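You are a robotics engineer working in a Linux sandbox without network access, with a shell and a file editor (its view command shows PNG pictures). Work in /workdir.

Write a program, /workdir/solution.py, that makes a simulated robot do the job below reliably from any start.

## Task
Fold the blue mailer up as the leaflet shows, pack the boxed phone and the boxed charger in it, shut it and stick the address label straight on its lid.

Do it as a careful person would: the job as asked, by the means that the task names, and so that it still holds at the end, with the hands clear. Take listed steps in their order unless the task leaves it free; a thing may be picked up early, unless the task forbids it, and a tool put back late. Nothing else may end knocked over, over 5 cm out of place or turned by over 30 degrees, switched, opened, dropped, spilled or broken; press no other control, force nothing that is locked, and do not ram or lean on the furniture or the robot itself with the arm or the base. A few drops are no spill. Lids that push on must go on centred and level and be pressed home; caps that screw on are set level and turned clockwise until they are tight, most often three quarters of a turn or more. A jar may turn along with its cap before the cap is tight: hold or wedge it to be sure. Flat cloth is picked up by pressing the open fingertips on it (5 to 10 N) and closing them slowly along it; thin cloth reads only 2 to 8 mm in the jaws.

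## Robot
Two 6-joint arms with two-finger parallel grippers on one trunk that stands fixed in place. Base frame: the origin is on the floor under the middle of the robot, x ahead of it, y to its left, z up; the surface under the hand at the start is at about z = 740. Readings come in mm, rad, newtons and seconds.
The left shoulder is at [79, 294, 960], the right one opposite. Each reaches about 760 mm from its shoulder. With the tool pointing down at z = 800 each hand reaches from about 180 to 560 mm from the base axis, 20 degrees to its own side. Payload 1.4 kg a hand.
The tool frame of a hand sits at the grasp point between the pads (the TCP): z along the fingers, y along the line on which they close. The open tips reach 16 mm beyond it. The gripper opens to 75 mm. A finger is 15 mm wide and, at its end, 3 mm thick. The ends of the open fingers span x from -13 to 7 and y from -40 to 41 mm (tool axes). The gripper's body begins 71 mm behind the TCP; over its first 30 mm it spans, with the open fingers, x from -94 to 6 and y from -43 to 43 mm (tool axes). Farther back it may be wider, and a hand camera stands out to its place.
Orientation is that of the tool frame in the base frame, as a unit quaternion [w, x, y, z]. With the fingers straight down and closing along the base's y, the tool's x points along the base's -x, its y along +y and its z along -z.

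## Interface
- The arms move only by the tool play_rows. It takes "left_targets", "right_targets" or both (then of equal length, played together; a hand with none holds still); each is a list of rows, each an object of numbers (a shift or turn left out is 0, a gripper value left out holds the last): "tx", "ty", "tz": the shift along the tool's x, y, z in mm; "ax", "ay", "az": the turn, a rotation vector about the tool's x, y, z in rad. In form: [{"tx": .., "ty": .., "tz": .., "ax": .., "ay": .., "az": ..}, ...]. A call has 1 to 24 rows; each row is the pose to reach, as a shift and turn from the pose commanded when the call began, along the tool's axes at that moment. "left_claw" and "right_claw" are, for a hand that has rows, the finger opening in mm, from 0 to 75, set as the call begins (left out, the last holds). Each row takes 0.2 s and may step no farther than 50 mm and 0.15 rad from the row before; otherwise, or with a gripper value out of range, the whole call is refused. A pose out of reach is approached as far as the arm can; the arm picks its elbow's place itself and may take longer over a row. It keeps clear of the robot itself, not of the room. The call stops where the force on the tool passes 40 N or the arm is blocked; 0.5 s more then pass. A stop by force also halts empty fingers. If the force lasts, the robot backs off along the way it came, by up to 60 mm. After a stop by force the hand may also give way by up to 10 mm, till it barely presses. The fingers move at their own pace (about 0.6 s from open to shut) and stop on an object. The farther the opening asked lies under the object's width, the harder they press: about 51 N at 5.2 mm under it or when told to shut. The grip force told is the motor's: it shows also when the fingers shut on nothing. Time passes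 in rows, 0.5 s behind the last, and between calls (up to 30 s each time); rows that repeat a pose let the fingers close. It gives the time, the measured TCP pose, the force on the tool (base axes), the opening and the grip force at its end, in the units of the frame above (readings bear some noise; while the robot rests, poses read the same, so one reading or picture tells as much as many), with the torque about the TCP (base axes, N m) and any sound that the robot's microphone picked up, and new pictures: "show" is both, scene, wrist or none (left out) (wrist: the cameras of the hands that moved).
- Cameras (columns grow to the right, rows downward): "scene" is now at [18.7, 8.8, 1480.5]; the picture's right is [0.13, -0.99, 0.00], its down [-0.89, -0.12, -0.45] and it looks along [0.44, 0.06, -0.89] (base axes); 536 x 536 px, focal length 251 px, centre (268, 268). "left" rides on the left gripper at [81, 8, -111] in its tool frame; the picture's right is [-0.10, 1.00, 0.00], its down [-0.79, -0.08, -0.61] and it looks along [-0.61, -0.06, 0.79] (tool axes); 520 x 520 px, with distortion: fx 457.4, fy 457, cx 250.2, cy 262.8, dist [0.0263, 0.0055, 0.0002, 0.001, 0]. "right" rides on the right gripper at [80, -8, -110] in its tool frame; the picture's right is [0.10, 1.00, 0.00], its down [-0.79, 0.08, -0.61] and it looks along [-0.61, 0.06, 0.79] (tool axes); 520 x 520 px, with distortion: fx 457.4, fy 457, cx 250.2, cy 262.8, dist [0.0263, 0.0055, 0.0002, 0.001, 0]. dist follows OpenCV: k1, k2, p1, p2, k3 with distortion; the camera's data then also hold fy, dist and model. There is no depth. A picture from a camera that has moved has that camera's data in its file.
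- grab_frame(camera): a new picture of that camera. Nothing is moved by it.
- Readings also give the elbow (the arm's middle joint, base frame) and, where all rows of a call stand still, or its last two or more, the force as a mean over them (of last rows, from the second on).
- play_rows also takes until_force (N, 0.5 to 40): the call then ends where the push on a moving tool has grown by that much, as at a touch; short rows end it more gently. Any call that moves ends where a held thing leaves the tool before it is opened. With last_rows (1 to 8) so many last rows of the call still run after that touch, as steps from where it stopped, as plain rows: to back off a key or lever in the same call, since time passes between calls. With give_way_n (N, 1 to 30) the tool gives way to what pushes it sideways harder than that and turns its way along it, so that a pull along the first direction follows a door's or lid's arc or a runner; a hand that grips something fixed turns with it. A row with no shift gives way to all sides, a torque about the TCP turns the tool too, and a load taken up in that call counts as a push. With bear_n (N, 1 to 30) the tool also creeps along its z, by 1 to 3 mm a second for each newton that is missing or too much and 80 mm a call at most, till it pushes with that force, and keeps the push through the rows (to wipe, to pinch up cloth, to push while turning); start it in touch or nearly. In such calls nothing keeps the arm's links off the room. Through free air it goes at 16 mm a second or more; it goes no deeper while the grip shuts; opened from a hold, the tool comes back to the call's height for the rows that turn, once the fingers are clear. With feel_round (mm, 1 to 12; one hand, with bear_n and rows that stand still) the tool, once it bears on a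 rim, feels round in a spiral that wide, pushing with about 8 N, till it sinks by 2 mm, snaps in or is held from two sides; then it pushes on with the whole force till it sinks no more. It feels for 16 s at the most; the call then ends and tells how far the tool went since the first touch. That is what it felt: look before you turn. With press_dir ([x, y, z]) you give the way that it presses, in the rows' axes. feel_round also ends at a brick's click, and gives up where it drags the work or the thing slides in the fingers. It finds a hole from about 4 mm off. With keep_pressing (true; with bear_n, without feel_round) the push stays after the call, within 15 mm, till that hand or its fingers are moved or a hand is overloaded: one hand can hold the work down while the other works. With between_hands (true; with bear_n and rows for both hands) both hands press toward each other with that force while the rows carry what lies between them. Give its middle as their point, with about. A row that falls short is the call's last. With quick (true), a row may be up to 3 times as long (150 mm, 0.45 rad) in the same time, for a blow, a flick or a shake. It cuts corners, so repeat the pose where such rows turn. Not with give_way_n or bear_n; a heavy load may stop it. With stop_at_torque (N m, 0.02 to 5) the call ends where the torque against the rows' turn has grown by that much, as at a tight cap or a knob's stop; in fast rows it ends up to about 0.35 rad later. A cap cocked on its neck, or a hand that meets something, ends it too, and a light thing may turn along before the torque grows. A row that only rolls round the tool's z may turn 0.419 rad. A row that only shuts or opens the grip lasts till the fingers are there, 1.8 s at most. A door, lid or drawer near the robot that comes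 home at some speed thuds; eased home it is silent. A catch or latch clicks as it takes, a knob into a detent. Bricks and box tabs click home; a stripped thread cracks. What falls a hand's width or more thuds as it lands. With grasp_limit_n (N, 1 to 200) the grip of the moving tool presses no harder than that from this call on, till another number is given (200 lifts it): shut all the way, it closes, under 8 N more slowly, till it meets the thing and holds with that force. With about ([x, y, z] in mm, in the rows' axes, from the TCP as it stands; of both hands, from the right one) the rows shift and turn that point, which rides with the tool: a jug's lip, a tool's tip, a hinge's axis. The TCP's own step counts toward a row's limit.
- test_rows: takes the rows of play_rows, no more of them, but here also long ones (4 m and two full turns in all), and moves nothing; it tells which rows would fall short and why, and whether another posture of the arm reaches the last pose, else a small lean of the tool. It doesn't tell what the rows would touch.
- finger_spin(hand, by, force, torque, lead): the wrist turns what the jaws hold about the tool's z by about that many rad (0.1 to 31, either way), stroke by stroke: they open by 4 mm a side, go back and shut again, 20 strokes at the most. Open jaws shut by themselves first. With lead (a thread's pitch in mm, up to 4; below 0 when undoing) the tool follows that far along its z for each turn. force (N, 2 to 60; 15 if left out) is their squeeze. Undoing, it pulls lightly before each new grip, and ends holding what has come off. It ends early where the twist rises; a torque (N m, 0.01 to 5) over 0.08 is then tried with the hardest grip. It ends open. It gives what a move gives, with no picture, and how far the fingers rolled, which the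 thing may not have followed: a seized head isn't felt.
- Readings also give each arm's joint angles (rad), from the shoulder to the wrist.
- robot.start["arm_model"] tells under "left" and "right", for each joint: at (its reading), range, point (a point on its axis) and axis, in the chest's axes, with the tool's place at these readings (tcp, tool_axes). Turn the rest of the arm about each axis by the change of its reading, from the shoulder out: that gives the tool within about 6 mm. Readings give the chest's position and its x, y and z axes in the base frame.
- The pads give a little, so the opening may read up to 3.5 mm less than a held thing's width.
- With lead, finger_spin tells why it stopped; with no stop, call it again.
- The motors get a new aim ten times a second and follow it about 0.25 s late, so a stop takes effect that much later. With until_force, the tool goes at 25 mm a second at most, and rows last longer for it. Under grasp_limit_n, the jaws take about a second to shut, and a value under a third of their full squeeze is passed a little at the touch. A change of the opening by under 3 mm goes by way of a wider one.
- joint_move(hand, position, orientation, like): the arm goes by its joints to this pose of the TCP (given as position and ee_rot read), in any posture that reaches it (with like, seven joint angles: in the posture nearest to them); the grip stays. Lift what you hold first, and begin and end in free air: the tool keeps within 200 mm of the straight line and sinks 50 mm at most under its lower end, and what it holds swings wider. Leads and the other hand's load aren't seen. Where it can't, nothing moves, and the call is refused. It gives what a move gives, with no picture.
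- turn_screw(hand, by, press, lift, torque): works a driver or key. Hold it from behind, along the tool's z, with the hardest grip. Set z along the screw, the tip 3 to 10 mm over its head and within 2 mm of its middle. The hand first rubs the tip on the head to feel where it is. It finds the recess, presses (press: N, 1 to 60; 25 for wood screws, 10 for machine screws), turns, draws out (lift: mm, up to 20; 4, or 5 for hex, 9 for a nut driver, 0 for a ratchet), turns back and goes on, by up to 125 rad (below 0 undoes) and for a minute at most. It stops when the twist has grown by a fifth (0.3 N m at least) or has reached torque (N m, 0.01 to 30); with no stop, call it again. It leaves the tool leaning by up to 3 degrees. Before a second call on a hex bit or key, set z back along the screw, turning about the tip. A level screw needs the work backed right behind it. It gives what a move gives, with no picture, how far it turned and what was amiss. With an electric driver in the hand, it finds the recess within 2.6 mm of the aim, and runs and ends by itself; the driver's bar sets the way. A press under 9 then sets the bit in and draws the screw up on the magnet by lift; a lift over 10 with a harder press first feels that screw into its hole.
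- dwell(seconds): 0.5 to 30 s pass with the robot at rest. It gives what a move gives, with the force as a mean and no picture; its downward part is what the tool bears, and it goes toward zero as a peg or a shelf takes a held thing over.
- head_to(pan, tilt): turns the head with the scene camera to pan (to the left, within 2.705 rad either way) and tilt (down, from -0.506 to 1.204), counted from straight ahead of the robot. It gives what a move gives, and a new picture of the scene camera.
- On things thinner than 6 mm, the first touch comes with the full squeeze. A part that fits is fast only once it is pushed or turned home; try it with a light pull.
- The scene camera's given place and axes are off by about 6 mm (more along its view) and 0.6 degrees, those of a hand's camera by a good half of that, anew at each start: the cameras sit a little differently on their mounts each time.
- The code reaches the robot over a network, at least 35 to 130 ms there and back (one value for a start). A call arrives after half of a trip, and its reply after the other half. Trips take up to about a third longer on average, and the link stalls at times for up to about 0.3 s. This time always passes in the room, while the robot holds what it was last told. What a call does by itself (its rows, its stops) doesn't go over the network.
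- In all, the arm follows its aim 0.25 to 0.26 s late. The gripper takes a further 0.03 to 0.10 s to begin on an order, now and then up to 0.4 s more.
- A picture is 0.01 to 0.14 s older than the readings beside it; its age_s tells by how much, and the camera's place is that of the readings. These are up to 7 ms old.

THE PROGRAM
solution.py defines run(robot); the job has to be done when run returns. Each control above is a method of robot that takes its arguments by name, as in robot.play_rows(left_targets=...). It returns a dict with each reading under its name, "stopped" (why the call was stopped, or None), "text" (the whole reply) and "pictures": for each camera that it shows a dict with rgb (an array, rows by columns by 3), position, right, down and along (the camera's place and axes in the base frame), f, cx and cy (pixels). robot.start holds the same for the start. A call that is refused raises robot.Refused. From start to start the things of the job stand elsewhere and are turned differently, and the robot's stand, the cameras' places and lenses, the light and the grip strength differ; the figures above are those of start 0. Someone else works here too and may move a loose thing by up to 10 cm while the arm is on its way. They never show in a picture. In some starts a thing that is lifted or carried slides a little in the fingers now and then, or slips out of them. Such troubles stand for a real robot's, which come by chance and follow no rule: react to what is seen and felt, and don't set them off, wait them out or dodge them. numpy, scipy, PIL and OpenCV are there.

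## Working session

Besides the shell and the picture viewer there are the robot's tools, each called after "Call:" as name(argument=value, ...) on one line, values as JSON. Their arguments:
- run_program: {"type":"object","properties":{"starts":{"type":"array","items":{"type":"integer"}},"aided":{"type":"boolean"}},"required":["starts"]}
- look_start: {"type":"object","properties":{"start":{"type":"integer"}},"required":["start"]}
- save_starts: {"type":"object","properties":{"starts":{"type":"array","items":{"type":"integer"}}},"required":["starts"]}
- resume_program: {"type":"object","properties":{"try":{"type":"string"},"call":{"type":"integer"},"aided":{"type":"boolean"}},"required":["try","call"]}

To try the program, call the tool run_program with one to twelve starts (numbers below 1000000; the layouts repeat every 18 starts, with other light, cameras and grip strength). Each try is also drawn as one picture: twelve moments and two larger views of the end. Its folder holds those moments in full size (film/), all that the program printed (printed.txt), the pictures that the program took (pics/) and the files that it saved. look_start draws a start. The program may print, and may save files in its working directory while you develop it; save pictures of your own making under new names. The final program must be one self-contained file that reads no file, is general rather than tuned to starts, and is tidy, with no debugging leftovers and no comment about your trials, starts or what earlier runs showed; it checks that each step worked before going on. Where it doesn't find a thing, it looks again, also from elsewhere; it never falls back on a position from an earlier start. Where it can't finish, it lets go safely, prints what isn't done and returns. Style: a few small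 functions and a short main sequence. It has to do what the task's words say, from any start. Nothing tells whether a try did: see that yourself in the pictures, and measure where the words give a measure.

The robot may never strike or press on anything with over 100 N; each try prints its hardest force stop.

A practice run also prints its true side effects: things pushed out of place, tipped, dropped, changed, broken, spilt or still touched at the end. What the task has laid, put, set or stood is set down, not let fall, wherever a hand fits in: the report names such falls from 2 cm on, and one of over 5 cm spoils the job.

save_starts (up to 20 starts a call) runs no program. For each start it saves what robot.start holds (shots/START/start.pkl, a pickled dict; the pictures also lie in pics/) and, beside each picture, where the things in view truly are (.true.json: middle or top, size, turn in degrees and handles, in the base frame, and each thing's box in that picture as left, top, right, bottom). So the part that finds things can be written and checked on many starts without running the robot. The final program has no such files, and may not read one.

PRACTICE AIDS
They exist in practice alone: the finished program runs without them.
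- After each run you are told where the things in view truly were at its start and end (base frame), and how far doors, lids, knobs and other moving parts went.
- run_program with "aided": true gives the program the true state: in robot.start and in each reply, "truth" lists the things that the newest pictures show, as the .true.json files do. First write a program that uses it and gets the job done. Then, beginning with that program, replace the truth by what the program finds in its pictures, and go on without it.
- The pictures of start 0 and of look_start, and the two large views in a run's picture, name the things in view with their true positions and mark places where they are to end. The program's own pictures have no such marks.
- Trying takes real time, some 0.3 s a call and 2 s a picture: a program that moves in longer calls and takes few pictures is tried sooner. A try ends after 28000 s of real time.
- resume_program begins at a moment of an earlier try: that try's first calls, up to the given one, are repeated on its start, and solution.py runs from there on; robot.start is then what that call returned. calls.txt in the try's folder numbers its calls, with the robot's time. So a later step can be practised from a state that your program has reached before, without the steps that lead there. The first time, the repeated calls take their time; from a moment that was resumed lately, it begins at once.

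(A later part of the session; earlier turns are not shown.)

Call:
run_program(starts=[210,211,212,213,214,215,216,217,218,219,220,221])

```text
start 210: the program ran to its end; ended at 1621 s after 839 calls; force stops 0; side effects: none; picture: runs/110_start210/film.png
truly, at the start (base frame, mm): blue mailer middle [390.0, 119.0, 741.0], turned -62.0 degrees; boxed phone middle [291.0, -231.0, 749.0], turned 127.0 degrees; blue mailer inside top [393.0, 121.0, 743.0], turned -62.0 degrees; boxed charger middle [499.0, -257.0, 750.0], turned -146.0 degrees; address label middle [327.0, 424.0, 815.0], turned -105.0 degrees; blue mailer left outer wall middle [330.0, 229.0, 741.0], turned to -0.0 degrees (shut 90.0, open 0.0); blue mailer left front ear middle [265.0, 179.0, 741.0], turned to -0.0 degrees (shut 90.0, open 0.0); blue mailer left wall top middle [314.0, 260.0, 741.0], turned to -0.0 degrees (shut 90.0, open 0.0); blue mailer right front ear middle [371.0, -19.0, 741.0], turned to -0.0 degrees (shut 90.0, open 0.0); blue mailer left back ear middle [408.0, 257.0, 741.0], turned to 0.0 degrees (shut 90.0, open 0.0); blue mailer front wall middle [317.0, 80.0, 741.0], turned to 0.0 degrees (shut 90.0, open 0.0); blue mailer left inner wall middle [298.0, 289.0, 741.0], turned to -0.0 degrees (shut 90.0, open 0.0); blue mailer back wall middle [463.0, 158.0, 741.0], turned to -0.0 degrees (shut 90.0, open 0.0); blue mailer right wall top middle [466.0, -22.0, 741.0], turned to -0.0 degrees (shut 90.0, open 0.0); blue mailer right inner wall middle [482.0, -52.0, 741.0], turned to -0.0 degrees (shut 90.0, open 0.0); blue mailer right outer wall middle [449.0, 9.0, 741.0], turned to -0.0 degrees (shut 90.0, open 0.0)
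truly, at the end (base frame, mm): blue mailer middle [374.0, 29.0, 741.0], turned -110.0 degrees; address label middle [367.0, 14.0, 804.0], turned -109.0 degrees; label feeder middle [368.0, 413.0, 777.0], turned -105.0 degrees; blue mailer left wall top middle [404.0, 114.0, 805.0], turned to 83.2 degrees (shut 90.0, open 0.0); blue mailer left front ear middle [373.0, 125.0, 774.0], turned to 89.4 degrees (shut 90.0, open 0.0); blue mailer right wall top middle [344.0, -56.0, 805.0], turned to 82.8 degrees (shut 90.0, open 0.0); blue mailer left outer wall middle [405.0, 117.0, 773.0], turned to 89.6 degrees (shut 90.0, open 0.0); blue mailer left lid wing middle [404.0, 106.0, 779.0], turned to 89.1 degrees (shut 90.0, open 0.0); blue mailer left inner wall middle [403.0, 110.0, 775.0], turned to 96.1 degrees (shut 90.0, open 0.0); blue mailer right outer wall middle [343.0, -59.0, 773.0], turned to 89.6 degrees (shut 90.0, open 0.0); blue mailer right front ear middle [313.0, -45.0, 774.0], turned to 89.4 degrees (shut 90.0, open 0.0); blue mailer right inner wall middle [345.0, -53.0, 775.0], turned to 96.4 degrees (shut 90.0, open 0.0); blue mailer front wall middle [322.0, 47.0, 772.0], turned to 83.0 degrees (shut 90.0, open 0.0); blue mailer tuck flap middle [328.0, 45.0, 772.0], turned to 87.0 degrees (shut 90.0, open 0.0); blue mailer lid middle [375.0, 29.0, 802.0], turned to 92.3 degrees (shut 90.0, open 0.0); blue mailer back wall middle [422.0, 12.0, 773.0], turned to 90.3 degrees (shut 90.0, open 0.0)
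truly, parts that move: blue mailer left outer wall turns from 90 (shut) to 0 (open) degrees: -0 at the start, -0 to 91.7 on the way, 89.6 at the end; blue mailer left front ear turns from 90 (shut) to 0 (open) degrees: -0 at the start, -26.2 to 172 on the way, 89.4 at the end; blue mailer left wall top turns from 90 (shut) to 0 (open) degrees: -0 at the start, -1.6 to 93.6 on the way, 83.2 at the end; blue mailer right front ear turns from 90 (shut) to 0 (open) degrees: -0 at the start, -26.2 to 171.9 on the way, 89.4 at the end; blue mailer left back ear turns from 90 (shut) to 0 (open) degrees: 0 at the start, -27.4 to 172 on the way, 90.9 at the end; blue mailer front wall turns from 90 (shut) to 0 (open) degrees: 0 at the start, 0 to 148.9 on the way, 83 at the end; blue mailer left inner wall turns from 90 (shut) to 0 (open) degrees: -0 at the start, -0 to 110.3 on the way, 96.1 at the end; blue mailer back wall turns from 90 (shut) to 0 (open) degrees: -0 at the start, -0.7 to 148.6 on the way, 90.3 at the end

start 211: the program ran to its end; ended at 1423 s after 766 calls; force stops 1, the hardest at 40 N; side effects: none; picture: runs/110_start211/film.png
truly, at the start (base frame, mm): blue mailer middle [410.0, 77.0, 741.0], turned -100.0 degrees; boxed phone middle [329.0, -210.0, 749.0], turned 108.0 degrees; blue mailer inside top [414.0, 76.0, 743.0], turned -100.0 degrees; boxed charger middle [478.0, -219.0, 750.0], turned -45.0 degrees; address label middle [366.0, 457.0, 815.0], turned -85.0 degrees; blue mailer front wall middle [328.0, 91.0, 741.0], turned to 0.0 degrees (shut 90.0, open 0.0); blue mailer left front ear middle [349.0, 202.0, 741.0], turned to -0.0 degrees (shut 90.0, open 0.0); blue mailer left outer wall middle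 [431.0, 200.0, 741.0], turned to -0.0 degrees (shut 90.0, open 0.0); blue mailer right front ear middle [310.0, -20.0, 741.0], turned to -0.0 degrees (shut 90.0, open 0.0); blue mailer left wall top middle [437.0, 234.0, 741.0], turned to -0.0 degrees (shut 90.0, open 0.0); blue mailer left inner wall middle [443.0, 268.0, 741.0], turned to -0.0 degrees (shut 90.0, open 0.0); blue mailer right inner wall middle [376.0, -114.0, 741.0], turned to -0.0 degrees (shut 90.0, open 0.0); blue mailer right wall top middle [382.0, -81.0, 741.0], turned to -0.0 degrees (shut 90.0, open 0.0); blue mailer back wall middle [492.0, 62.0, 741.0], turned to -0.0 degrees (shut 90.0, open 0.0); blue mailer right outer wall middle [388.0, -46.0, 741.0], turned to -0.0 degrees (shut 90.0, open 0.0); blue mailer left back ear middle [509.0, 174.0, 741.0], turned to 0.0 degrees (shut 90.0, open 0.0)
truly, at the end (base frame, mm): blue mailer middle [367.0, 68.0, 741.0], turned -107.0 degrees; address label middle [362.0, 49.0, 805.0], turned -107.0 degrees; blue mailer left wall top middle [394.0, 155.0, 805.0], turned to 85.8 degrees (shut 90.0, open 0.0); blue mailer left front ear middle [363.0, 164.0, 774.0], turned to 89.4 degrees (shut 90.0, open 0.0); blue mailer left lid wing middle [393.0, 147.0, 779.0], turned to 89.1 degrees (shut 90.0, open 0.0); blue mailer left outer wall middle [395.0, 158.0, 773.0], turned to 89.6 degrees (shut 90.0, open 0.0); blue mailer left inner wall middle [393.0, 151.0, 774.0], turned to 93.5 degrees (shut 90.0, open 0.0); blue mailer front wall middle [315.0, 85.0, 772.0], turned to 83.3 degrees (shut 90.0, open 0.0); label feeder middle [409.0, 461.0, 777.0], turned -85.0 degrees; blue mailer tuck flap middle [321.0, 83.0, 772.0], turned to 88.0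 degrees (shut 90.0, open 0.0); blue mailer lid middle [368.0, 68.0, 802.0], turned to 91.4 degrees (shut 90.0, open 0.0); blue mailer right wall top middle [341.0, -18.0, 805.0], turned to 89.0 degrees (shut 90.0, open 0.0); blue mailer right outer wall middle [340.0, -21.0, 773.0], turned to 89.6 degrees (shut 90.0, open 0.0); blue mailer back wall middle [416.0, 53.0, 773.0], turned to 91.2 degrees (shut 90.0, open 0.0); blue mailer right front ear middle [310.0, -8.0, 774.0], turned to 89.4 degrees (shut 90.0, open 0.0); blue mailer right inner wall middle [342.0, -14.0, 774.0], turned to 90.3 degrees (shut 90.0, open 0.0)
truly, parts that move: blue mailer front wall turns from 90 (shut) to 0 (open) degrees: 0 at the start, 0 to 147.6 on the way, 83.3 at the end; blue mailer left front ear turns from 90 (shut) to 0 (open) degrees: -0 at the start, -23 to 171.9 on the way, 89.4 at the end; blue mailer left outer wall turns from 90 (shut) to 0 (open) degrees: -0 at the start, -0 to 92 on the way, 89.6 at the end; blue mailer right front ear turns from 90 (shut) to 0 (open) degrees: -0 at the start, -23 to 172 on the way, 89.4 at the end; blue mailer left wall top turns from 90 (shut) to 0 (open) degrees: -0 at the start, -1.2 to 91.3 on the way, 85.8 at the end; blue mailer left inner wall turns from 90 (shut) to 0 (open) degrees: -0 at the start, -0.1 to 109.2 on the way, 93.5 at the end; blue mailer right inner wall turns from 90 (shut) to 0 (open) degrees: -0 at the start, -0.1 to 109.1 on the way, 90.3 at the end; blue mailer right wall top turns from 90 (shut) to 0 (open) degrees: -0 at the start, -0.4 to 90.2 on the way, 89 at the end

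start 212: the program ran to its end; ended at 1434 s after 771 calls; force stops 1, the hardest at 40 N; side effects: none; picture: runs/110_start212/film.png
truly, at the start (base frame, mm): blue mailer middle [403.0, 11.0, 741.0], turned -111.0 degrees; boxed phone middle [408.0, -277.0, 749.0], turned -83.0 degrees; blue mailer inside top [407.0, 10.0, 743.0], turned -111.0 degrees; boxed charger middle [563.0, -248.0, 750.0], turned -2.0 degrees; address label middle [356.0, 364.0, 815.0], turned -72.0 degrees; blue mailer front wall middle [326.0, 41.0, 741.0], turned to 0.0 degrees (shut 90.0, open 0.0); blue mailer left front ear middle [368.0, 146.0, 741.0], turned to -0.0 degrees (shut 90.0, open 0.0); blue mailer right front ear middle [286.0, -64.0, 741.0], turned to -0.0 degrees (shut 90.0, open 0.0); blue mailer left outer wall middle [448.0, 128.0, 741.0], turned to -0.0 degrees (shut 90.0, open 0.0); blue mailer right outer wall middle [358.0, -105.0, 741.0], turned to -0.0 degrees (shut 90.0, open 0.0); blue mailer left wall top middle [461.0, 160.0, 741.0], turned to -0.0 degrees (shut 90.0, open 0.0); blue mailer right wall top middle [345.0, -138.0, 741.0], turned to -0.0 degrees (shut 90.0, open 0.0); blue mailer left inner wall middle [473.0, 192.0, 741.0], turned to -0.0 degrees (shut 90.0, open 0.0); blue mailer back wall middle [481.0, -19.0, 741.0], turned to -0.0 degrees (shut 90.0, open 0.0); blue mailer right inner wall middle [333.0, -169.0, 741.0], turned to -0.0 degrees (shut 90.0, open 0.0); blue mailer left back ear middle [520.0, 86.0, 741.0], turned to 0.0 degrees (shut 90.0, open 0.0)
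truly, at the end (base frame, mm): blue mailer middle [375.0, 19.0, 741.0], turned -87.0 degrees; address label middle [380.0, -1.0, 805.0], turned -87.0 degrees; label feeder middle [397.0, 378.0, 777.0], turned -72.0 degrees; blue mailer left wall top middle [370.0, 109.0, 805.0], turned to 89.8 degrees (shut 90.0, open 0.0); blue mailer left front ear middle [337.0, 107.0, 774.0], turned to 89.4 degrees (shut 90.0, open 0.0); blue mailer left outer wall middle [369.0, 113.0, 773.0], turned to 89.6 degrees (shut 90.0, open 0.0); blue mailer left lid wing middle [372.0, 102.0, 779.0], turned to 89.0 degrees (shut 90.0, open 0.0); blue mailer left inner wall middle [370.0, 106.0, 774.0], turned to 89.5 degrees (shut 90.0, open 0.0); blue mailer right wall top middle [380.0, -71.0, 805.0], turned to 82.8 degrees (shut 90.0, open 0.0); blue mailer right front ear middle [348.0, -73.0, 774.0], turned to 89.4 degrees (shut 90.0, open 0.0); blue mailer right outer wall middle [381.0, -74.0, 773.0], turned to 89.6 degrees (shut 90.0, open 0.0); blue mailer right lid wing middle [381.0, -63.0, 779.0], turned to 89.1 degrees (shut 90.0, open 0.0); blue mailer right inner wall middle [380.0, -67.0, 775.0], turned to 96.5 degrees (shut 90.0, open 0.0); blue mailer lid middle [375.0, 19.0, 802.0], turned to 91.4 degrees (shut 90.0, open 0.0); blue mailer front wall middle [320.0, 16.0, 773.0], turned to 83.7 degrees (shut 90.0, open 0.0); blue mailer tuck flap middle [326.0, 16.0, 772.0], turned to 88.0 degrees (shut 90.0, open 0.0)
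truly, parts that move: blue mailer front wall turns from 90 (shut) to 0 (open) degrees: 0 at the start, 0 to 147.8 on the way, 83.7 at the end; blue mailer left front ear turns from 90 (shut) to 0 (open) degrees: -0 at the start, -23.3 to 172 on the way, 89.4 at the end; blue mailer right front ear turns from 90 (shut) to 0 (open) degrees: -0 at the start, -23.3 to 172 on the way, 89.4 at the end; blue mailer left outer wall turns from 90 (shut) to 0 (open) degrees: -0 at the start, -0 to 92.2 on the way, 89.6 at the end; blue mailer right outer wall turns from 90 (shut) to 0 (open) degrees: -0 at the start, -0.5 to 92 on the way, 89.6 at the end; blue mailer left wall top turns from 90 (shut) to 0 (open) degrees: -0 at the start, -0.4 to 90.4 on the way, 89.8 at the end; blue mailer right wall top turns from 90 (shut) to 0 (open) degrees: -0 at the start, -0.4 to 87.9 on the way, 82.8 at the end; blue mailer left inner wall turns from 90 (shut) to 0 (open) degrees: -0 at the start, -0.4 to 109 on the way, 89.5 at the end

start 213: the program ran to its end; ended at 1690 s after 916 calls; force stops 2, the hardest at 40 N; side effects: none; picture: runs/110_start213/film.png
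truly, at the start (base frame, mm): blue mailer middle [295.0, 89.0, 741.0], turned -53.0 degrees; boxed phone middle [254.0, -272.0, 749.0], turned 104.0 degrees; blue mailer inside top [299.0, 92.0, 743.0], turned -53.0 degrees; boxed charger middle [449.0, -210.0, 750.0], turned -104.0 degrees; address label middle [293.0, 396.0, 815.0], turned -57.0 degrees; blue mailer left back ear middle [293.0, 228.0, 741.0], turned to 0.0 degrees (shut 90.0, open 0.0); blue mailer left lid wing middle [364.0, 272.0, 741.0], turned to 0.0 degrees (shut 90.0, open 0.0); blue mailer right front ear middle [298.0, -50.0, 741.0], turned to -0.0 degrees (shut 90.0, open 0.0); blue mailer back wall middle [362.0, 139.0, 741.0], turned to -0.0 degrees (shut 90.0, open 0.0); blue mailer left outer wall middle [220.0, 189.0, 741.0], turned to -0.0 degrees (shut 90.0, open 0.0); blue mailer lid middle [427.0, 188.0, 741.0], turned to -0.0 degrees (shut 90.0, open 0.0); blue mailer right inner wall middle [412.0, -66.0, 741.0], turned to -0.0 degrees (shut 90.0, open 0.0); blue mailer right wall top middle [391.0, -39.0, 741.0], turned to -0.0 degrees (shut 90.0, open 0.0); blue mailer left wall top middle [200.0, 217.0, 741.0], turned to -0.0 degrees (shut 90.0, open 0.0); blue mailer right outer wall middle [370.0, -11.0, 741.0], turned to -0.0 degrees (shut 90.0, open 0.0); blue mailer left inner wall middle [179.0, 244.0, 741.0], turned to -0.0 degrees (shut 90.0, open 0.0)
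truly, at the end (base frame, mm): blue mailer middle [360.0, 53.0, 741.0], turned -87.0 degrees; address label middle [360.0, 33.0, 804.0], turned -88.0 degrees; blue mailer left wall top middle [355.0, 143.0, 804.0], turned to 90.7 degrees (shut 90.0, open 0.0); label feeder middle [329.0, 419.0, 777.0], turned -57.0 degrees; blue mailer left front ear middle [323.0, 141.0, 774.0], turned to 89.4 degrees (shut 90.0, open 0.0); blue mailer left outer wall middle [355.0, 146.0, 773.0], turned to 89.6 degrees (shut 90.0, open 0.0); blue mailer left lid wing middle [357.0, 135.0, 779.0], turned to 89.1 degrees (shut 90.0, open 0.0); blue mailer left inner wall middle [355.0, 139.0, 774.0], turned to 88.6 degrees (shut 90.0, open 0.0); blue mailer lid middle [360.0, 53.0, 802.0], turned to 91.4 degrees (shut 90.0, open 0.0); blue mailer right wall top middle [364.0, -37.0, 805.0], turned to 81.8 degrees (shut 90.0, open 0.0); blue mailer front wall middle [305.0, 50.0, 773.0], turned to 84.0 degrees (shut 90.0, open 0.0); blue mailer tuck flap middle [311.0, 51.0, 772.0], turned to 88.0 degrees (shut 90.0, open 0.0); blue mailer right front ear middle [332.0, -39.0, 774.0], turned to 89.4 degrees (shut 90.0, open 0.0); blue mailer right outer wall middle [364.0, -41.0, 773.0], turned to 89.6 degrees (shut 90.0, open 0.0); blue mailer right inner wall middle [364.0, -34.0, 775.0], turned to 97.4 degrees (shut 90.0, open 0.0); blue mailer back wall middle [410.0, 55.0, 773.0], turned to 91.2 degrees (shut 90.0, open 0.0)
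truly, parts that move: blue mailer left back ear turns from 90 (shut) to 0 (open) degrees: 0 at the start, -27.7 to 172 on the way, 90 at the end; blue mailer left lid wing turns from 90 (shut) to 0 (open) degrees: 0 at the start, 0 to 172 on the way, 89.1 at the end; blue mailer right front ear turns from 90 (shut) to 0 (open) degrees: -0 at the start, -23 to 172 on the way, 89.4 at the end; blue mailer back wall turns from 90 (shut) to 0 (open) degrees: -0 at the start, -0.3 to 148.6 on the way, 91.2 at the end; blue mailer left outer wall turns from 90 (shut) to 0 (open) degrees: -0 at the start, -0.1 to 92.2 on the way, 89.6 at the end; blue mailer lid turns from 90 (shut) to 0 (open) degrees: -0 at the start, -10.9 to 91.5 on the way, 91.4 at the end; blue mailer right inner wall turns from 90 (shut) to 0 (open) degrees: -0 at the start, -0 to 108.7 on the way, 97.4 at the end; blue mailer right wall top turns from 90 (shut) to 0 (open) degrees: -0 at the start, -0.4 to 88.2 on the way, 81.8 at the end

start 214: the program ran to its end; ended at 1435 s after 772 calls; force stops 0; side effects: none; picture: runs/110_start214/film.png
truly, at the start (base frame, mm): blue mailer middle [413.0, 56.0, 741.0], turned -54.0 degrees; boxed phone middle [326.0, -315.0, 749.0], turned -23.0 degrees; blue mailer inside top [416.0, 59.0, 743.0], turned -54.0 degrees; boxed charger middle [474.0, -217.0, 750.0], turned 163.0 degrees; address label middle [451.0, 334.0, 815.0], turned -66.0 degrees; blue mailer left outer wall middle [339.0, 157.0, 741.0], turned to -0.0 degrees (shut 90.0, open 0.0); blue mailer left wall top middle [319.0, 186.0, 741.0], turned to -0.0 degrees (shut 90.0, open 0.0); blue mailer left back ear middle [413.0, 195.0, 741.0], turned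 to 0.0 degrees (shut 90.0, open 0.0); blue mailer left inner wall middle [299.0, 213.0, 741.0], turned to -0.0 degrees (shut 90.0, open 0.0); blue mailer right front ear middle [413.0, -83.0, 741.0], turned to -0.0 degrees (shut 90.0, open 0.0); blue mailer left front ear middle [281.0, 99.0, 741.0], turned to -0.0 degrees (shut 90.0, open 0.0); blue mailer left lid wing middle [484.0, 238.0, 741.0], turned to 0.0 degrees (shut 90.0, open 0.0); blue mailer back wall middle [480.0, 105.0, 741.0], turned to -0.0 degrees (shut 90.0, open 0.0); blue mailer front wall middle [346.0, 8.0, 741.0], turned to 0.0 degrees (shut 90.0, open 0.0); blue mailer right wall top middle [507.0, -73.0, 741.0], turned to -0.0 degrees (shut 90.0, open 0.0); blue mailer right outer wall middle [487.0, -45.0, 741.0], turned to -0.0 degrees (shut 90.0, open 0.0)
truly, at the end (base frame, mm): blue mailer middle [373.0, 22.0, 741.0], turned -90.0 degrees; address label middle [374.0, 0.0, 805.0], turned -90.0 degrees; blue mailer left wall top middle [373.0, 112.0, 805.0], turned to 86.4 degrees (shut 90.0, open 0.0); blue mailer left front ear middle [340.0, 112.0, 774.0], turned to 89.4 degrees (shut 90.0, open 0.0); blue mailer left outer wall middle [373.0, 116.0, 773.0], turned to 89.6 degrees (shut 90.0, open 0.0); blue mailer right wall top middle [374.0, -68.0, 805.0], turned to 82.8 degrees (shut 90.0, open 0.0); blue mailer left lid wing middle [374.0, 104.0, 779.0], turned to 89.1 degrees (shut 90.0, open 0.0); blue mailer left inner wall middle [373.0, 108.0, 774.0], turned to 92.9 degrees (shut 90.0, open 0.0); blue mailer right front ear middle [341.0, -68.0, 774.0], turned to 89.4 degrees (shut 90.0, open 0.0); label feeder middle [490.0, 352.0, 777.0], turned -66.0 degrees;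 blue mailer right outer wall middle [374.0, -71.0, 773.0], turned to 89.6 degrees (shut 90.0, open 0.0); blue mailer right lid wing middle [376.0, -60.0, 779.0], turned to 89.1 degrees (shut 90.0, open 0.0); blue mailer right inner wall middle [374.0, -64.0, 775.0], turned to 96.5 degrees (shut 90.0, open 0.0); blue mailer lid middle [374.0, 22.0, 802.0], turned to 91.4 degrees (shut 90.0, open 0.0); blue mailer front wall middle [318.0, 22.0, 772.0], turned to 83.1 degrees (shut 90.0, open 0.0); blue mailer tuck flap middle [324.0, 22.0, 772.0], turned to 88.0 degrees (shut 90.0, open 0.0)
truly, parts that move: blue mailer left outer wall turns from 90 (shut) to 0 (open) degrees: -0 at the start, -0 to 91.4 on the way, 89.6 at the end; blue mailer left wall top turns from 90 (shut) to 0 (open) degrees: -0 at the start, -1.5 to 91.1 on the way, 86.4 at the end; blue mailer left back ear turns from 90 (shut) to 0 (open) degrees: 0 at the start, -26.6 to 171.8 on the way, 89.5 at the end; blue mailer left inner wall turns from 90 (shut) to 0 (open) degrees: -0 at the start, -0.3 to 108.3 on the way, 92.9 at the end; blue mailer right front ear turns from 90 (shut) to 0 (open) degrees: -0 at the start, -25.7 to 172 on the way, 89.4 at the end; blue mailer left front ear turns from 90 (shut) to 0 (open) degrees: -0 at the start, -25.7 to 172 on the way, 89.4 at the end; blue mailer left lid wing turns from 90 (shut) to 0 (open) degrees: 0 at the start, 0 to 172 on the way, 89.1 at the end; blue mailer back wall turns from 90 (shut) to 0 (open) degrees: -0 at the start, -0.5 to 148 on the way, 91.2 at the end

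start 215: the program ran to its end; ended at 1403 s after 753 calls; force stops 0; side effects: none; picture: runs/110_start215/film.png
truly, at the start (base frame, mm): blue mailer middle [362.0, 111.0, 741.0], turned -106.0 degrees; boxed phone middle [363.0, -242.0, 749.0], turned -59.0 degrees; blue mailer inside top [366.0, 110.0, 743.0], turned -106.0 degrees; boxed charger middle [548.0, -146.0, 750.0], turned 154.0 degrees; address label middle [393.0, 434.0, 815.0], turned -82.0 degrees; blue mailer right inner wall middle [308.0, -75.0, 741.0], turned to -0.0 degrees (shut 90.0, open 0.0); blue mailer right wall top middle [317.0, -43.0, 741.0], turned to -0.0 degrees (shut 90.0, open 0.0); blue mailer right front ear middle [252.0, 26.0, 741.0], turned to -0.0 degrees (shut 90.0, open 0.0); blue mailer right outer wall middle [327.0, -9.0, 741.0], turned to -0.0 degrees (shut 90.0, open 0.0); blue mailer front wall middle [283.0, 134.0, 741.0], turned to 0.0 degrees (shut 90.0, open 0.0); blue mailer right back ear middle [409.0, -20.0, 741.0], turned to 0.0 degrees (shut 90.0, open 0.0); blue mailer left front ear middle [316.0, 242.0, 741.0], turned to -0.0 degrees (shut 90.0, open 0.0); blue mailer left outer wall middle [398.0, 231.0, 741.0], turned to -0.0 degrees (shut 90.0, open 0.0); blue mailer left wall top middle [408.0, 264.0, 741.0], turned to -0.0 degrees (shut 90.0, open 0.0); blue mailer back wall middle [442.0, 87.0, 741.0], turned to -0.0 degrees (shut 90.0, open 0.0); blue mailer left back ear middle [472.0, 196.0, 741.0], turned to 0.0 degrees (shut 90.0, open 0.0)
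truly, at the end (base frame, mm): blue mailer middle [371.0, 33.0, 741.0], turned -91.0 degrees; address label middle [374.0, 14.0, 805.0], turned -91.0 degrees; blue mailer left wall top middle [372.0, 123.0, 804.0], turned to 93.3 degrees (shut 90.0, open 0.0); blue mailer left front ear middle [340.0, 124.0, 773.0], turned to 89.4 degrees (shut 90.0, open 0.0); blue mailer left outer wall middle [372.0, 127.0, 773.0], turned to 89.6 degrees (shut 90.0, open 0.0); blue mailer left lid wing middle [373.0, 115.0, 779.0], turned to 89.0 degrees (shut 90.0, open 0.0); blue mailer left inner wall middle [372.0, 120.0, 773.0], turned to 86.0 degrees (shut 90.0, open 0.0); label feeder middle [435.0, 440.0, 777.0], turned -82.0 degrees; blue mailer right wall top middle [370.0, -57.0, 805.0], turned to 86.0 degrees (shut 90.0, open 0.0); blue mailer right front ear middle [338.0, -57.0, 773.0], turned to 89.4 degrees (shut 90.0, open 0.0); blue mailer lid middle [371.0, 33.0, 802.0], turned to 91.4 degrees (shut 90.0, open 0.0); blue mailer right outer wall middle [370.0, -60.0, 773.0], turned to 89.6 degrees (shut 90.0, open 0.0); blue mailer front wall middle [317.0, 34.0, 773.0], turned to 84.8 degrees (shut 90.0, open 0.0); blue mailer right lid wing middle [371.0, -49.0, 779.0], turned to 89.1 degrees (shut 90.0, open 0.0); blue mailer right inner wall middle [370.0, -53.0, 774.0], turned to 93.4 degrees (shut 90.0, open 0.0); blue mailer tuck flap middle [322.0, 34.0, 772.0], turned to 88.0 degrees (shut 90.0, open 0.0)
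truly, parts that move: blue mailer right inner wall turns from 90 (shut) to 0 (open) degrees: -0 at the start, -0.4 to 109.3 on the way, 93.4 at the end; blue mailer right wall top turns from 90 (shut) to 0 (open) degrees: -0 at the start, -0.6 to 89.4 on the way, 86 at the end; blue mailer right front ear turns from 90 (shut) to 0 (open) degrees: -0 at the start, -24.3 to 172 on the way, 89.4 at the end; blue mailer right outer wall turns from 90 (shut) to 0 (open) degrees: -0 at the start, -0.7 to 92 on the way, 89.6 at the end; blue mailer front wall turns from 90 (shut) to 0 (open) degrees: 0 at the start, 0 to 148.2 on the way, 84.8 at the end; blue mailer right back ear turns from 90 (shut) to 0 (open) degrees: 0 at the start, -26.9 to 172 on the way, 89.5 at the end; blue mailer left front ear turns from 90 (shut) to 0 (open) degrees: -0 at the start, -24.3 to 172 on the way, 89.4 at the end; blue mailer left outer wall turns from 90 (shut) to 0 (open) degrees: -0 at the start, -0 to 91.9 on the way, 89.6 at the end

start 216: the program ran to its end; ended at 1321 s after 708 calls; force stops 0; side effects: none; picture: runs/110_start216/film.png
truly, at the start (base frame, mm): blue mailer middle [376.0, 36.0, 741.0], turned -86.0 degrees; boxed phone middle [547.0, -158.0, 749.0], turned 46.0 degrees; blue mailer inside top [380.0, 37.0, 743.0], turned -86.0 degrees; boxed charger middle [366.0, -279.0, 750.0], turned 77.0 degrees; address label middle [414.0, 384.0, 815.0], turned -90.0 degrees; blue mailer left front ear middle [286.0, 142.0, 741.0], turned to -0.0 degrees (shut 90.0, open 0.0); blue mailer left outer wall middle [366.0, 161.0, 741.0], turned to -0.0 degrees (shut 90.0, open 0.0); blue mailer left wall top middle [363.0, 196.0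, 741.0], turned to -0.0 degrees (shut 90.0, open 0.0); blue mailer front wall middle [293.0, 30.0, 741.0], turned to 0.0 degrees (shut 90.0, open 0.0); blue mailer left inner wall middle [360.0, 229.0, 741.0], turned to -0.0 degrees (shut 90.0, open 0.0); blue mailer right front ear middle [303.0, -82.0, 741.0], turned to -0.0 degrees (shut 90.0, open 0.0); blue mailer left back ear middle [448.0, 155.0, 741.0], turned to 0.0 degrees (shut 90.0, open 0.0); blue mailer right outer wall middle [385.0, -88.0, 741.0], turned to -0.0 degrees (shut 90.0, open 0.0); blue mailer back wall middle [459.0, 43.0, 741.0], turned to -0.0 degrees (shut 90.0, open 0.0); blue mailer right wall top middle [388.0, -123.0, 741.0], turned to -0.0 degrees (shut 90.0, open 0.0); blue mailer right inner wall middle [391.0, -157.0, 741.0], turned to -0.0 degrees (shut 90.0, open 0.0)
truly, at the end (base frame, mm): blue mailer middle [360.0, 31.0, 741.0], turned -88.0 degrees; address label middle [366.0, 11.0, 805.0], turned -87.0 degrees; blue mailer left wall top middle [357.0, 121.0, 805.0], turned to 88.4 degrees (shut 90.0, open 0.0); blue mailer left front ear middle [325.0, 120.0, 774.0], turned to 89.4 degrees (shut 90.0, open 0.0); blue mailer left outer wall middle [357.0, 124.0, 773.0], turned to 89.6 degrees (shut 90.0, open 0.0); blue mailer left lid wing middle [359.0, 112.0, 779.0], turned to 91.5 degrees (shut 90.0, open 0.0); blue mailer left inner wall middle [357.0, 117.0, 774.0], turned to 90.9 degrees (shut 90.0, open 0.0); label feeder middle [457.0, 384.0, 777.0], turned -90.0 degrees; blue mailer right wall top middle [363.0, -59.0, 805.0], turned to 82.3 degrees (shut 90.0, open 0.0); blue mailer right front ear middle [330.0, -60.0, 774.0], turned to 89.4 degrees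 (shut 90.0, open 0.0); blue mailer right outer wall middle [363.0, -63.0, 773.0], turned to 89.6 degrees (shut 90.0, open 0.0); blue mailer lid middle [360.0, 31.0, 802.0], turned to 91.4 degrees (shut 90.0, open 0.0); blue mailer right inner wall middle [363.0, -55.0, 775.0], turned to 97.0 degrees (shut 90.0, open 0.0); blue mailer right lid wing middle [364.0, -50.0, 779.0], turned to 91.6 degrees (shut 90.0, open 0.0); blue mailer front wall middle [305.0, 29.0, 773.0], turned to 83.3 degrees (shut 90.0, open 0.0); blue mailer tuck flap middle [311.0, 29.0, 772.0], turned to 88.0 degrees (shut 90.0, open 0.0)
truly, parts that move: blue mailer left front ear turns from 90 (shut) to 0 (open) degrees: -0 at the start, -23.4 to 172 on the way, 89.4 at the end; blue mailer left outer wall turns from 90 (shut) to 0 (open) degrees: -0 at the start, -0 to 91.8 on the way, 89.6 at the end; blue mailer left wall top turns from 90 (shut) to 0 (open) degrees: -0 at the start, -0.6 to 91.5 on the way, 88.4 at the end; blue mailer front wall turns from 90 (shut) to 0 (open) degrees: 0 at the start, 0 to 147.9 on the way, 83.3 at the end; blue mailer left inner wall turns from 90 (shut) to 0 (open) degrees: -0 at the start, -0.1 to 109.3 on the way, 90.9 at the end; blue mailer right front ear turns from 90 (shut) to 0 (open) degrees: -0 at the start, -23.4 to 171.1 on the way, 89.4 at the end; blue mailer left back ear turns from 90 (shut) to 0 (open) degrees: 0 at the start, -27.8 to 169.8 on the way, 89.5 at the end; blue mailer right outer wall turns from 90 (shut) to 0 (open) degrees: -0 at the start, -0.7 to 91.8 on the way, 89.6 at the end

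start 217: the program ran to its end; ended at 1420 s after 769 calls; force stops 1, the hardest at 40 N; side effects: none; picture: runs/110_start217/film.png
truly, at the start (base frame, mm): blue mailer middle [463.0, 248.0, 741.0], turned -98.0 degrees; boxed phone middle [478.0, -124.0, 749.0], turned -39.0 degrees; blue mailer inside top [467.0, 248.0, 743.0], turned -98.0 degrees; boxed charger middle [563.0, 17.0, 750.0], turned 147.0 degrees; address label middle [390.0, 582.0, 815.0], turned -79.0 degrees; blue mailer left front ear middle [398.0, 371.0, 741.0], turned to -0.0 degrees (shut 90.0, open 0.0); blue mailer front wall middle [381.0, 259.0, 741.0], turned to 0.0 degrees (shut 90.0, open 0.0); blue mailer right inner wall middle [437.0, 56.0, 741.0], turned to -0.0 degrees (shut 90.0, open 0.0); blue mailer right front ear middle [367.0, 148.0, 741.0], turned to -0.0 degrees (shut 90.0, open 0.0); blue mailer right wall top middle [441.0, 90.0, 741.0], turned to -0.0 degrees (shut 90.0, open 0.0); blue mailer left outer wall middle [480.0, 372.0, 741.0], turned to 0.0 degrees (shut 90.0, open 0.0); blue mailer left wall top middle [485.0, 407.0, 741.0], turned to -0.0 degrees (shut 90.0, open 0.0); blue mailer right outer wall middle [446.0, 124.0, 741.0], turned to -0.0 degrees (shut 90.0, open 0.0); blue mailer left inner wall middle [490.0, 440.0, 742.0], turned to -0.0 degrees (shut 90.0, open 0.0); label feeder middle [432.0, 590.0, 777.0], turned -79.0 degrees; blue mailer left back ear middle [559.0, 349.0, 742.0], turned to 0.0 degrees (shut 90.0, open 0.0)
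truly, at the end (base frame, mm): blue mailer middle [355.0, 114.0, 741.0], turned -108.0 degrees; address label middle [346.0, 94.0, 804.0], turned -107.0 degrees; blue mailer left wall top middle [382.0, 200.0, 805.0], turned to 80.7 degrees (shut 90.0, open 0.0); blue mailer left front ear middle [351.0, 210.0, 774.0], turned to 89.4 degrees (shut 90.0, open 0.0); blue mailer left lid wing middle [381.0, 192.0, 779.0], turned to 89.1 degrees (shut 90.0, open 0.0); blue mailer left inner wall middle [381.0, 196.0, 775.0], turned to 98.6 degrees (shut 90.0, open 0.0); blue mailer left outer wall middle [383.0, 203.0, 773.0], turned to 89.6 degrees (shut 90.0, open 0.0); blue mailer front wall middle [302.0, 130.0, 772.0], turned to 82.6 degrees (shut 90.0, open 0.0); blue mailer lid middle [355.0, 114.0, 802.0], turned to 91.4 degrees (shut 90.0, open 0.0); blue mailer tuck flap middle [308.0, 128.0, 772.0], turned to 88.0 degrees (shut 90.0, open 0.0); blue mailer right wall top middle [328.0, 28.0, 805.0], turned to 85.0 degrees (shut 90.0, open 0.0); blue mailer back wall middle [404.0, 98.0, 773.0], turned to 91.2 degrees (shut 90.0, open 0.0); blue mailer right front ear middle [297.0, 38.0, 774.0], turned to 89.8 degrees (shut 90.0, open 0.0); blue mailer right inner wall middle [329.0, 31.0, 774.0], turned to 94.3 degrees (shut 90.0, open 0.0); blue mailer right outer wall middle [327.0, 24.0, 773.0], turned to 89.6 degrees (shut 90.0, open 0.0); label feeder middle [432.0, 590.0, 777.0], turned -79.0 degrees
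truly, parts that move: blue mailer left front ear turns from 90 (shut) to 0 (open) degrees: -0 at the start, -20.8 to 172 on the way, 89.4 at the end; blue mailer front wall turns from 90 (shut) to 0 (open) degrees: 0 at the start, 0 to 146.5 on the way, 82.6 at the end; blue mailer right inner wall turns from 90 (shut) to 0 (open) degrees: -0 at the start, -0.3 to 110 on the way, 94.3 at the end; blue mailer right front ear turns from 90 (shut) to 0 (open) degrees: -0 at the start, -20.8 to 171.9 on the way, 89.8 at the end; blue mailer right wall top turns from 90 (shut) to 0 (open) degrees: -0 at the start, -1.3 to 87.8 on the way, 85 at the end; blue mailer left outer wall turns from 90 (shut) to 0 (open) degrees: 0 at the start, 0 to 92 on the way, 89.6 at the end; blue mailer left wall top turns from 90 (shut) to 0 (open) degrees: -0 at the start, -0.5 to 88.9 on the way, 80.7 at the end; blue mailer right outer wall turns from 90 (shut) to 0 (open) degrees: -0 at the start, -0.7 to 92.2 on the way, 89.6 at the end

start 218: the program ran to its end; ended at 1409 s after 762 calls; force stops 1, the hardest at 40 N; side effects: none; picture: runs/110_start218/film.png
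truly, at the start (base frame, mm): blue mailer middle [428.0, 134.0, 742.0], turned -73.0 degrees; boxed phone middle [393.0, -251.0, 749.0], turned -35.0 degrees; blue mailer inside top [431.0, 135.0, 743.0], turned -73.0 degrees; boxed charger middle [574.0, -226.0, 750.0], turned -20.0 degrees; address label middle [444.0, 425.0, 815.0], turned -80.0 degrees; blue mailer left outer wall middle [392.0, 253.0, 742.0], turned to -0.0 degrees (shut 90.0, open 0.0); blue mailer left front ear middle [317.0, 218.0, 741.0], turned to -0.0 degrees (shut 90.0, open 0.0); blue mailer left wall top middle [382.0, 287.0, 742.0], turned to -0.0 degrees (shut 90.0, open 0.0); blue mailer left inner wall middle [372.0, 319.0, 742.0], turned to -0.0 degrees (shut 90.0, open 0.0); blue mailer left back ear middle [474.0, 265.0, 742.0], turned to 0.0 degrees (shut 90.0, open 0.0); blue mailer front wall middle [348.0, 110.0, 741.0], turned to 0.0 degrees (shut 90.0, open 0.0); blue mailer back wall middle [507.0, 157.0, 742.0], turned to -0.0 degrees (shut 90.0, open 0.0); blue mailer right front ear middle [382.0, 3.0, 741.0], turned to -0.0 degrees (shut 90.0, open 0.0); blue mailer left lid wing middle [555.0, 281.0, 742.0], turned to 0.0 degrees (shut 90.0, open 0.0); label feeder middle [487.0, 433.0, 777.0], turned -80.0 degrees; blue mailer lid middle [585.0, 181.0, 742.0], turned to 0.0 degrees (shut 90.0, open 0.0)
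truly, at the end (base frame, mm): blue mailer middle [360.0, 34.0, 741.0], turned -89.0 degrees; address label middle [368.0, 16.0, 805.0], turned -89.0 degrees; blue mailer left wall top middle [358.0, 125.0, 805.0], turned to 90.1 degrees (shut 90.0, open 0.0); blue mailer left front ear middle [326.0, 124.0, 774.0], turned to 89.4 degrees (shut 90.0, open 0.0); blue mailer left outer wall middle [358.0, 128.0, 773.0], turned to 89.6 degrees (shut 90.0, open 0.0); blue mailer left lid wing middle [360.0, 117.0, 779.0], turned to 89.1 degrees (shut 90.0, open 0.0); blue mailer left inner wall middle [358.0, 121.0, 774.0], turned to 89.3 degrees (shut 90.0, open 0.0); blue mailer right wall top middle [361.0, -56.0, 805.0], turned to 85.6 degrees (shut 90.0, open 0.0); blue mailer right front ear middle [329.0, -56.0, 774.0], turned to 89.4 degrees (shut 90.0, open 0.0); blue mailer lid middle [360.0, 34.0, 802.0], turned to 91.4 degrees (shut 90.0, open 0.0); blue mailer right outer wall middle [361.0, -59.0, 773.0], turned to 89.6 degrees (shut 90.0, open 0.0); blue mailer right lid wing middle [362.0, -48.0, 779.0], turned to 89.1 degrees (shut 90.0, open 0.0); blue mailer right inner wall middle [361.0, -52.0, 774.0], turned to 93.7 degrees (shut 90.0, open 0.0); blue mailer front wall middle [305.0, 34.0, 773.0], turned to 83.6 degrees (shut 90.0, open 0.0); blue mailer tuck flap middle [311.0, 34.0, 772.0], turned to 88.0 degrees (shut 90.0, open 0.0); label feeder middle [487.0, 433.0, 777.0], turned -80.0 degrees
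truly, parts that move: blue mailer left outer wall turns from 90 (shut) to 0 (open) degrees: -0 at the start, -0 to 92 on the way, 89.6 at the end; blue mailer left front ear turns from 90 (shut) to 0 (open) degrees: -0 at the start, -22.4 to 172 on the way, 89.4 at the end; blue mailer left wall top turns from 90 (shut) to 0 (open) degrees: -0 at the start, -0 to 90.2 on the way, 90.1 at the end; blue mailer left inner wall turns from 90 (shut) to 0 (open) degrees: -0 at the start, -0 to 107 on the way, 89.3 at the end; blue mailer left back ear turns from 90 (shut) to 0 (open) degrees: 0 at the start, -26.8 to 172 on the way, 89.5 at the end; blue mailer front wall turns from 90 (shut) to 0 (open) degrees: 0 at the start, 0 to 147.5 on the way, 83.6 at the end; blue mailer back wall turns from 90 (shut) to 0 (open) degrees: -0 at the start, -0.3 to 148.1 on the way, 91.2 at the end; blue mailer right front ear turns from 90 (shut) to 0 (open) degrees: -0 at the start, -22.4 to 172 on the way, 89.4 at the end

start 219: the program ran to its end; ended at 1455 s after 786 calls; force stops 0; side effects: none; picture: runs/110_start219/film.png
truly, at the start (base frame, mm): blue mailer middle [367.0, 50.0, 741.0], turned -96.0 degrees; boxed phone middle [354.0, -320.0, 749.0], turned 104.0 degrees; blue mailer inside top [371.0, 50.0, 743.0], turned -96.0 degrees; boxed charger middle [474.0, -181.0, 750.0], turned -45.0 degrees; address label middle [468.0, 358.0, 815.0], turned -101.0 degrees; blue mailer right inner wall middle [347.0, -143.0, 741.0], turned to -0.0 degrees (shut 90.0, open 0.0); blue mailer left outer wall middle [380.0, 174.0, 741.0], turned to -0.0 degrees (shut 90.0, open 0.0); blue mailer left wall top middle [384.0, 209.0, 741.0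], turned to -0.0 degrees (shut 90.0, open 0.0); blue mailer left front ear middle [298.0, 171.0, 741.0], turned to -0.0 degrees (shut 90.0, open 0.0); blue mailer right wall top middle [351.0, -109.0, 741.0], turned to -0.0 degrees (shut 90.0, open 0.0); blue mailer left inner wall middle [387.0, 243.0, 741.0], turned to -0.0 degrees (shut 90.0, open 0.0); blue mailer right outer wall middle [354.0, -74.0, 741.0], turned to -0.0 degrees (shut 90.0, open 0.0); blue mailer left back ear middle [460.0, 154.0, 741.0], turned to 0.0 degrees (shut 90.0, open 0.0); blue mailer right back ear middle [437.0, -70.0, 741.0], turned to 0.0 degrees (shut 90.0, open 0.0); blue mailer front wall middle [285.0, 59.0, 741.0], turned to 0.0 degrees (shut 90.0, open 0.0); blue mailer right front ear middle [274.0, -53.0, 741.0], turned to -0.0 degrees (shut 90.0, open 0.0)
truly, at the end (base frame, mm): blue mailer middle [375.0, 14.0, 741.0], turned -88.0 degrees; address label middle [377.0, -5.0, 805.0], turned -87.0 degrees; blue mailer left wall top middle [372.0, 104.0, 805.0], turned to 88.1 degrees (shut 90.0, open 0.0); blue mailer left front ear middle [339.0, 103.0, 774.0], turned to 89.4 degrees (shut 90.0, open 0.0); blue mailer right wall top middle [379.0, -76.0, 805.0], turned to 82.5 degrees (shut 90.0, open 0.0); blue mailer left outer wall middle [372.0, 108.0, 773.0], turned to 89.6 degrees (shut 90.0, open 0.0); blue mailer left lid wing middle [374.0, 96.0, 779.0], turned to 91.7 degrees (shut 90.0, open 0.0); blue mailer left inner wall middle [372.0, 101.0, 774.0], turned to 91.2 degrees (shut 90.0, open 0.0); blue mailer right front ear middle [346.0, -77.0, 774.0], turned to 89.4 degrees (shut 90.0, open 0.0); blue mailer right outer wall middle [379.0, -79.0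, 773.0], turned to 89.6 degrees (shut 90.0, open 0.0); blue mailer right inner wall middle [378.0, -72.0, 775.0], turned to 96.8 degrees (shut 90.0, open 0.0); blue mailer right lid wing middle [380.0, -67.0, 779.0], turned to 91.9 degrees (shut 90.0, open 0.0); label feeder middle [510.0, 350.0, 777.0], turned -101.0 degrees; blue mailer lid middle [376.0, 14.0, 802.0], turned to 91.4 degrees (shut 90.0, open 0.0); blue mailer front wall middle [320.0, 12.0, 773.0], turned to 83.3 degrees (shut 90.0, open 0.0); blue mailer tuck flap middle [326.0, 12.0, 772.0], turned to 88.0 degrees (shut 90.0, open 0.0)
truly, parts that move: blue mailer right inner wall turns from 90 (shut) to 0 (open) degrees: -0 at the start, -0 to 109.4 on the way, 96.8 at the end; blue mailer left outer wall turns from 90 (shut) to 0 (open) degrees: -0 at the start, -0 to 91.6 on the way, 89.6 at the end; blue mailer left wall top turns from 90 (shut) to 0 (open) degrees: -0 at the start, -1.6 to 90.6 on the way, 88.1 at the end; blue mailer left front ear turns from 90 (shut) to 0 (open) degrees: -0 at the start, -23.6 to 172 on the way, 89.4 at the end; blue mailer right wall top turns from 90 (shut) to 0 (open) degrees: -0 at the start, -1.6 to 90.5 on the way, 82.5 at the end; blue mailer left inner wall turns from 90 (shut) to 0 (open) degrees: -0 at the start, -0.1 to 109.1 on the way, 91.2 at the end; blue mailer right outer wall turns from 90 (shut) to 0 (open) degrees: -0 at the start, -0.8 to 91.7 on the way, 89.6 at the end; blue mailer left back ear turns from 90 (shut) to 0 (open) degrees: 0 at the start, -29.3 to 172 on the way, 89.5 at the end

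start 220: the program ran to its end; ended at 1574 s after 848 calls; force stops 0; side effects: none; picture: runs/110_start220/film.png
truly, at the start (base frame, mm): blue mailer middle [440.0, -14.0, 741.0], turned -105.0 degrees; boxed phone middle [364.0, -302.0, 749.0], turned 64.0 degrees; blue mailer inside top [444.0, -15.0, 743.0], turned -105.0 degrees; boxed charger middle [546.0, -330.0, 750.0], turned -28.0 degrees; address label middle [462.0, 419.0, 815.0], turned -104.0 degrees; blue mailer right inner wall middle [388.0, -201.0, 741.0], turned to -0.0 degrees (shut 90.0, open 0.0); blue mailer right wall top middle [397.0, -168.0, 741.0], turned to -0.0 degrees (shut 90.0, open 0.0); blue mailer left front ear middle [391.0, 116.0, 741.0], turned to -0.0 degrees (shut 90.0, open 0.0); blue mailer right outer wall middle [407.0, -134.0, 741.0], turned to -0.0 degrees (shut 90.0, open 0.0); blue mailer right front ear middle [331.0, -101.0, 741.0], turned to -0.0 degrees (shut 90.0, open 0.0); blue mailer front wall middle [360.0, 8.0, 741.0], turned to 0.0 degrees (shut 90.0, open 0.0); blue mailer right back ear middle [489.0, -144.0, 741.0], turned to 0.0 degrees (shut 90.0, open 0.0); blue mailer left outer wall middle [473.0, 107.0, 741.0], turned to -0.0 degrees (shut 90.0, open 0.0); blue mailer left wall top middle [482.0, 140.0, 741.0], turned to -0.0 degrees (shut 90.0, open 0.0); blue mailer left inner wall middle [491.0, 173.0, 741.0], turned to -0.0 degrees (shut 90.0, open 0.0); blue mailer right lid wing middle [570.0, -159.0, 741.0], turned to 0.0 degrees (shut 90.0, open 0.0)
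truly, at the end (base frame, mm): blue mailer middle [367.0, 80.0, 741.0], turned -102.0 degrees; boxed phone middle [363.0, -332.0, 749.0], turned 64.0 degrees; blue mailer inside top [371.0, 79.0, 743.0], turned -102.0 degrees; boxed charger middle [514.0, -297.0, 750.0], turned -28.0 degrees; address label middle [462.0, 419.0, 815.0], turned -104.0 degrees; blue mailer right lid wing middle [406.0, -35.0, 854.0], turned to 13.6 degrees (shut 90.0, open 0.0); blue mailer left lid wing middle [451.0, 169.0, 854.0], turned to 10.4 degrees (shut 90.0, open 0.0); blue mailer tuck flap middle [437.0, 65.0, 930.0], turned to 15.9 degrees (shut 90.0, open 0.0); blue mailer left wall top middle [386.0, 169.0, 805.0], turned to 82.3 degrees (shut 90.0, open 0.0); blue mailer lid middle [433.0, 66.0, 853.0], turned to -1.3 degrees (shut 90.0, open 0.0); blue mailer left outer wall middle [387.0, 172.0, 773.0], turned to 89.5 degrees (shut 90.0, open 0.0); blue mailer left front ear middle [354.0, 175.0, 774.0], turned to 89.4 degrees (shut 90.0, open 0.0); blue mailer right back ear middle [381.0, -15.0, 774.0], turned to 88.6 degrees (shut 90.0, open 0.0); blue mailer left inner wall middle [386.0, 165.0, 775.0], turned to 97.0 degrees (shut 90.0, open 0.0); blue mailer left back ear middle [419.0, 161.0, 774.0], turned to 89.4 degrees (shut 90.0, open 0.0); blue mailer right front ear middle [316.0, -4.0, 774.0], turned to 82.3 degrees (shut 90.0, open 0.0)
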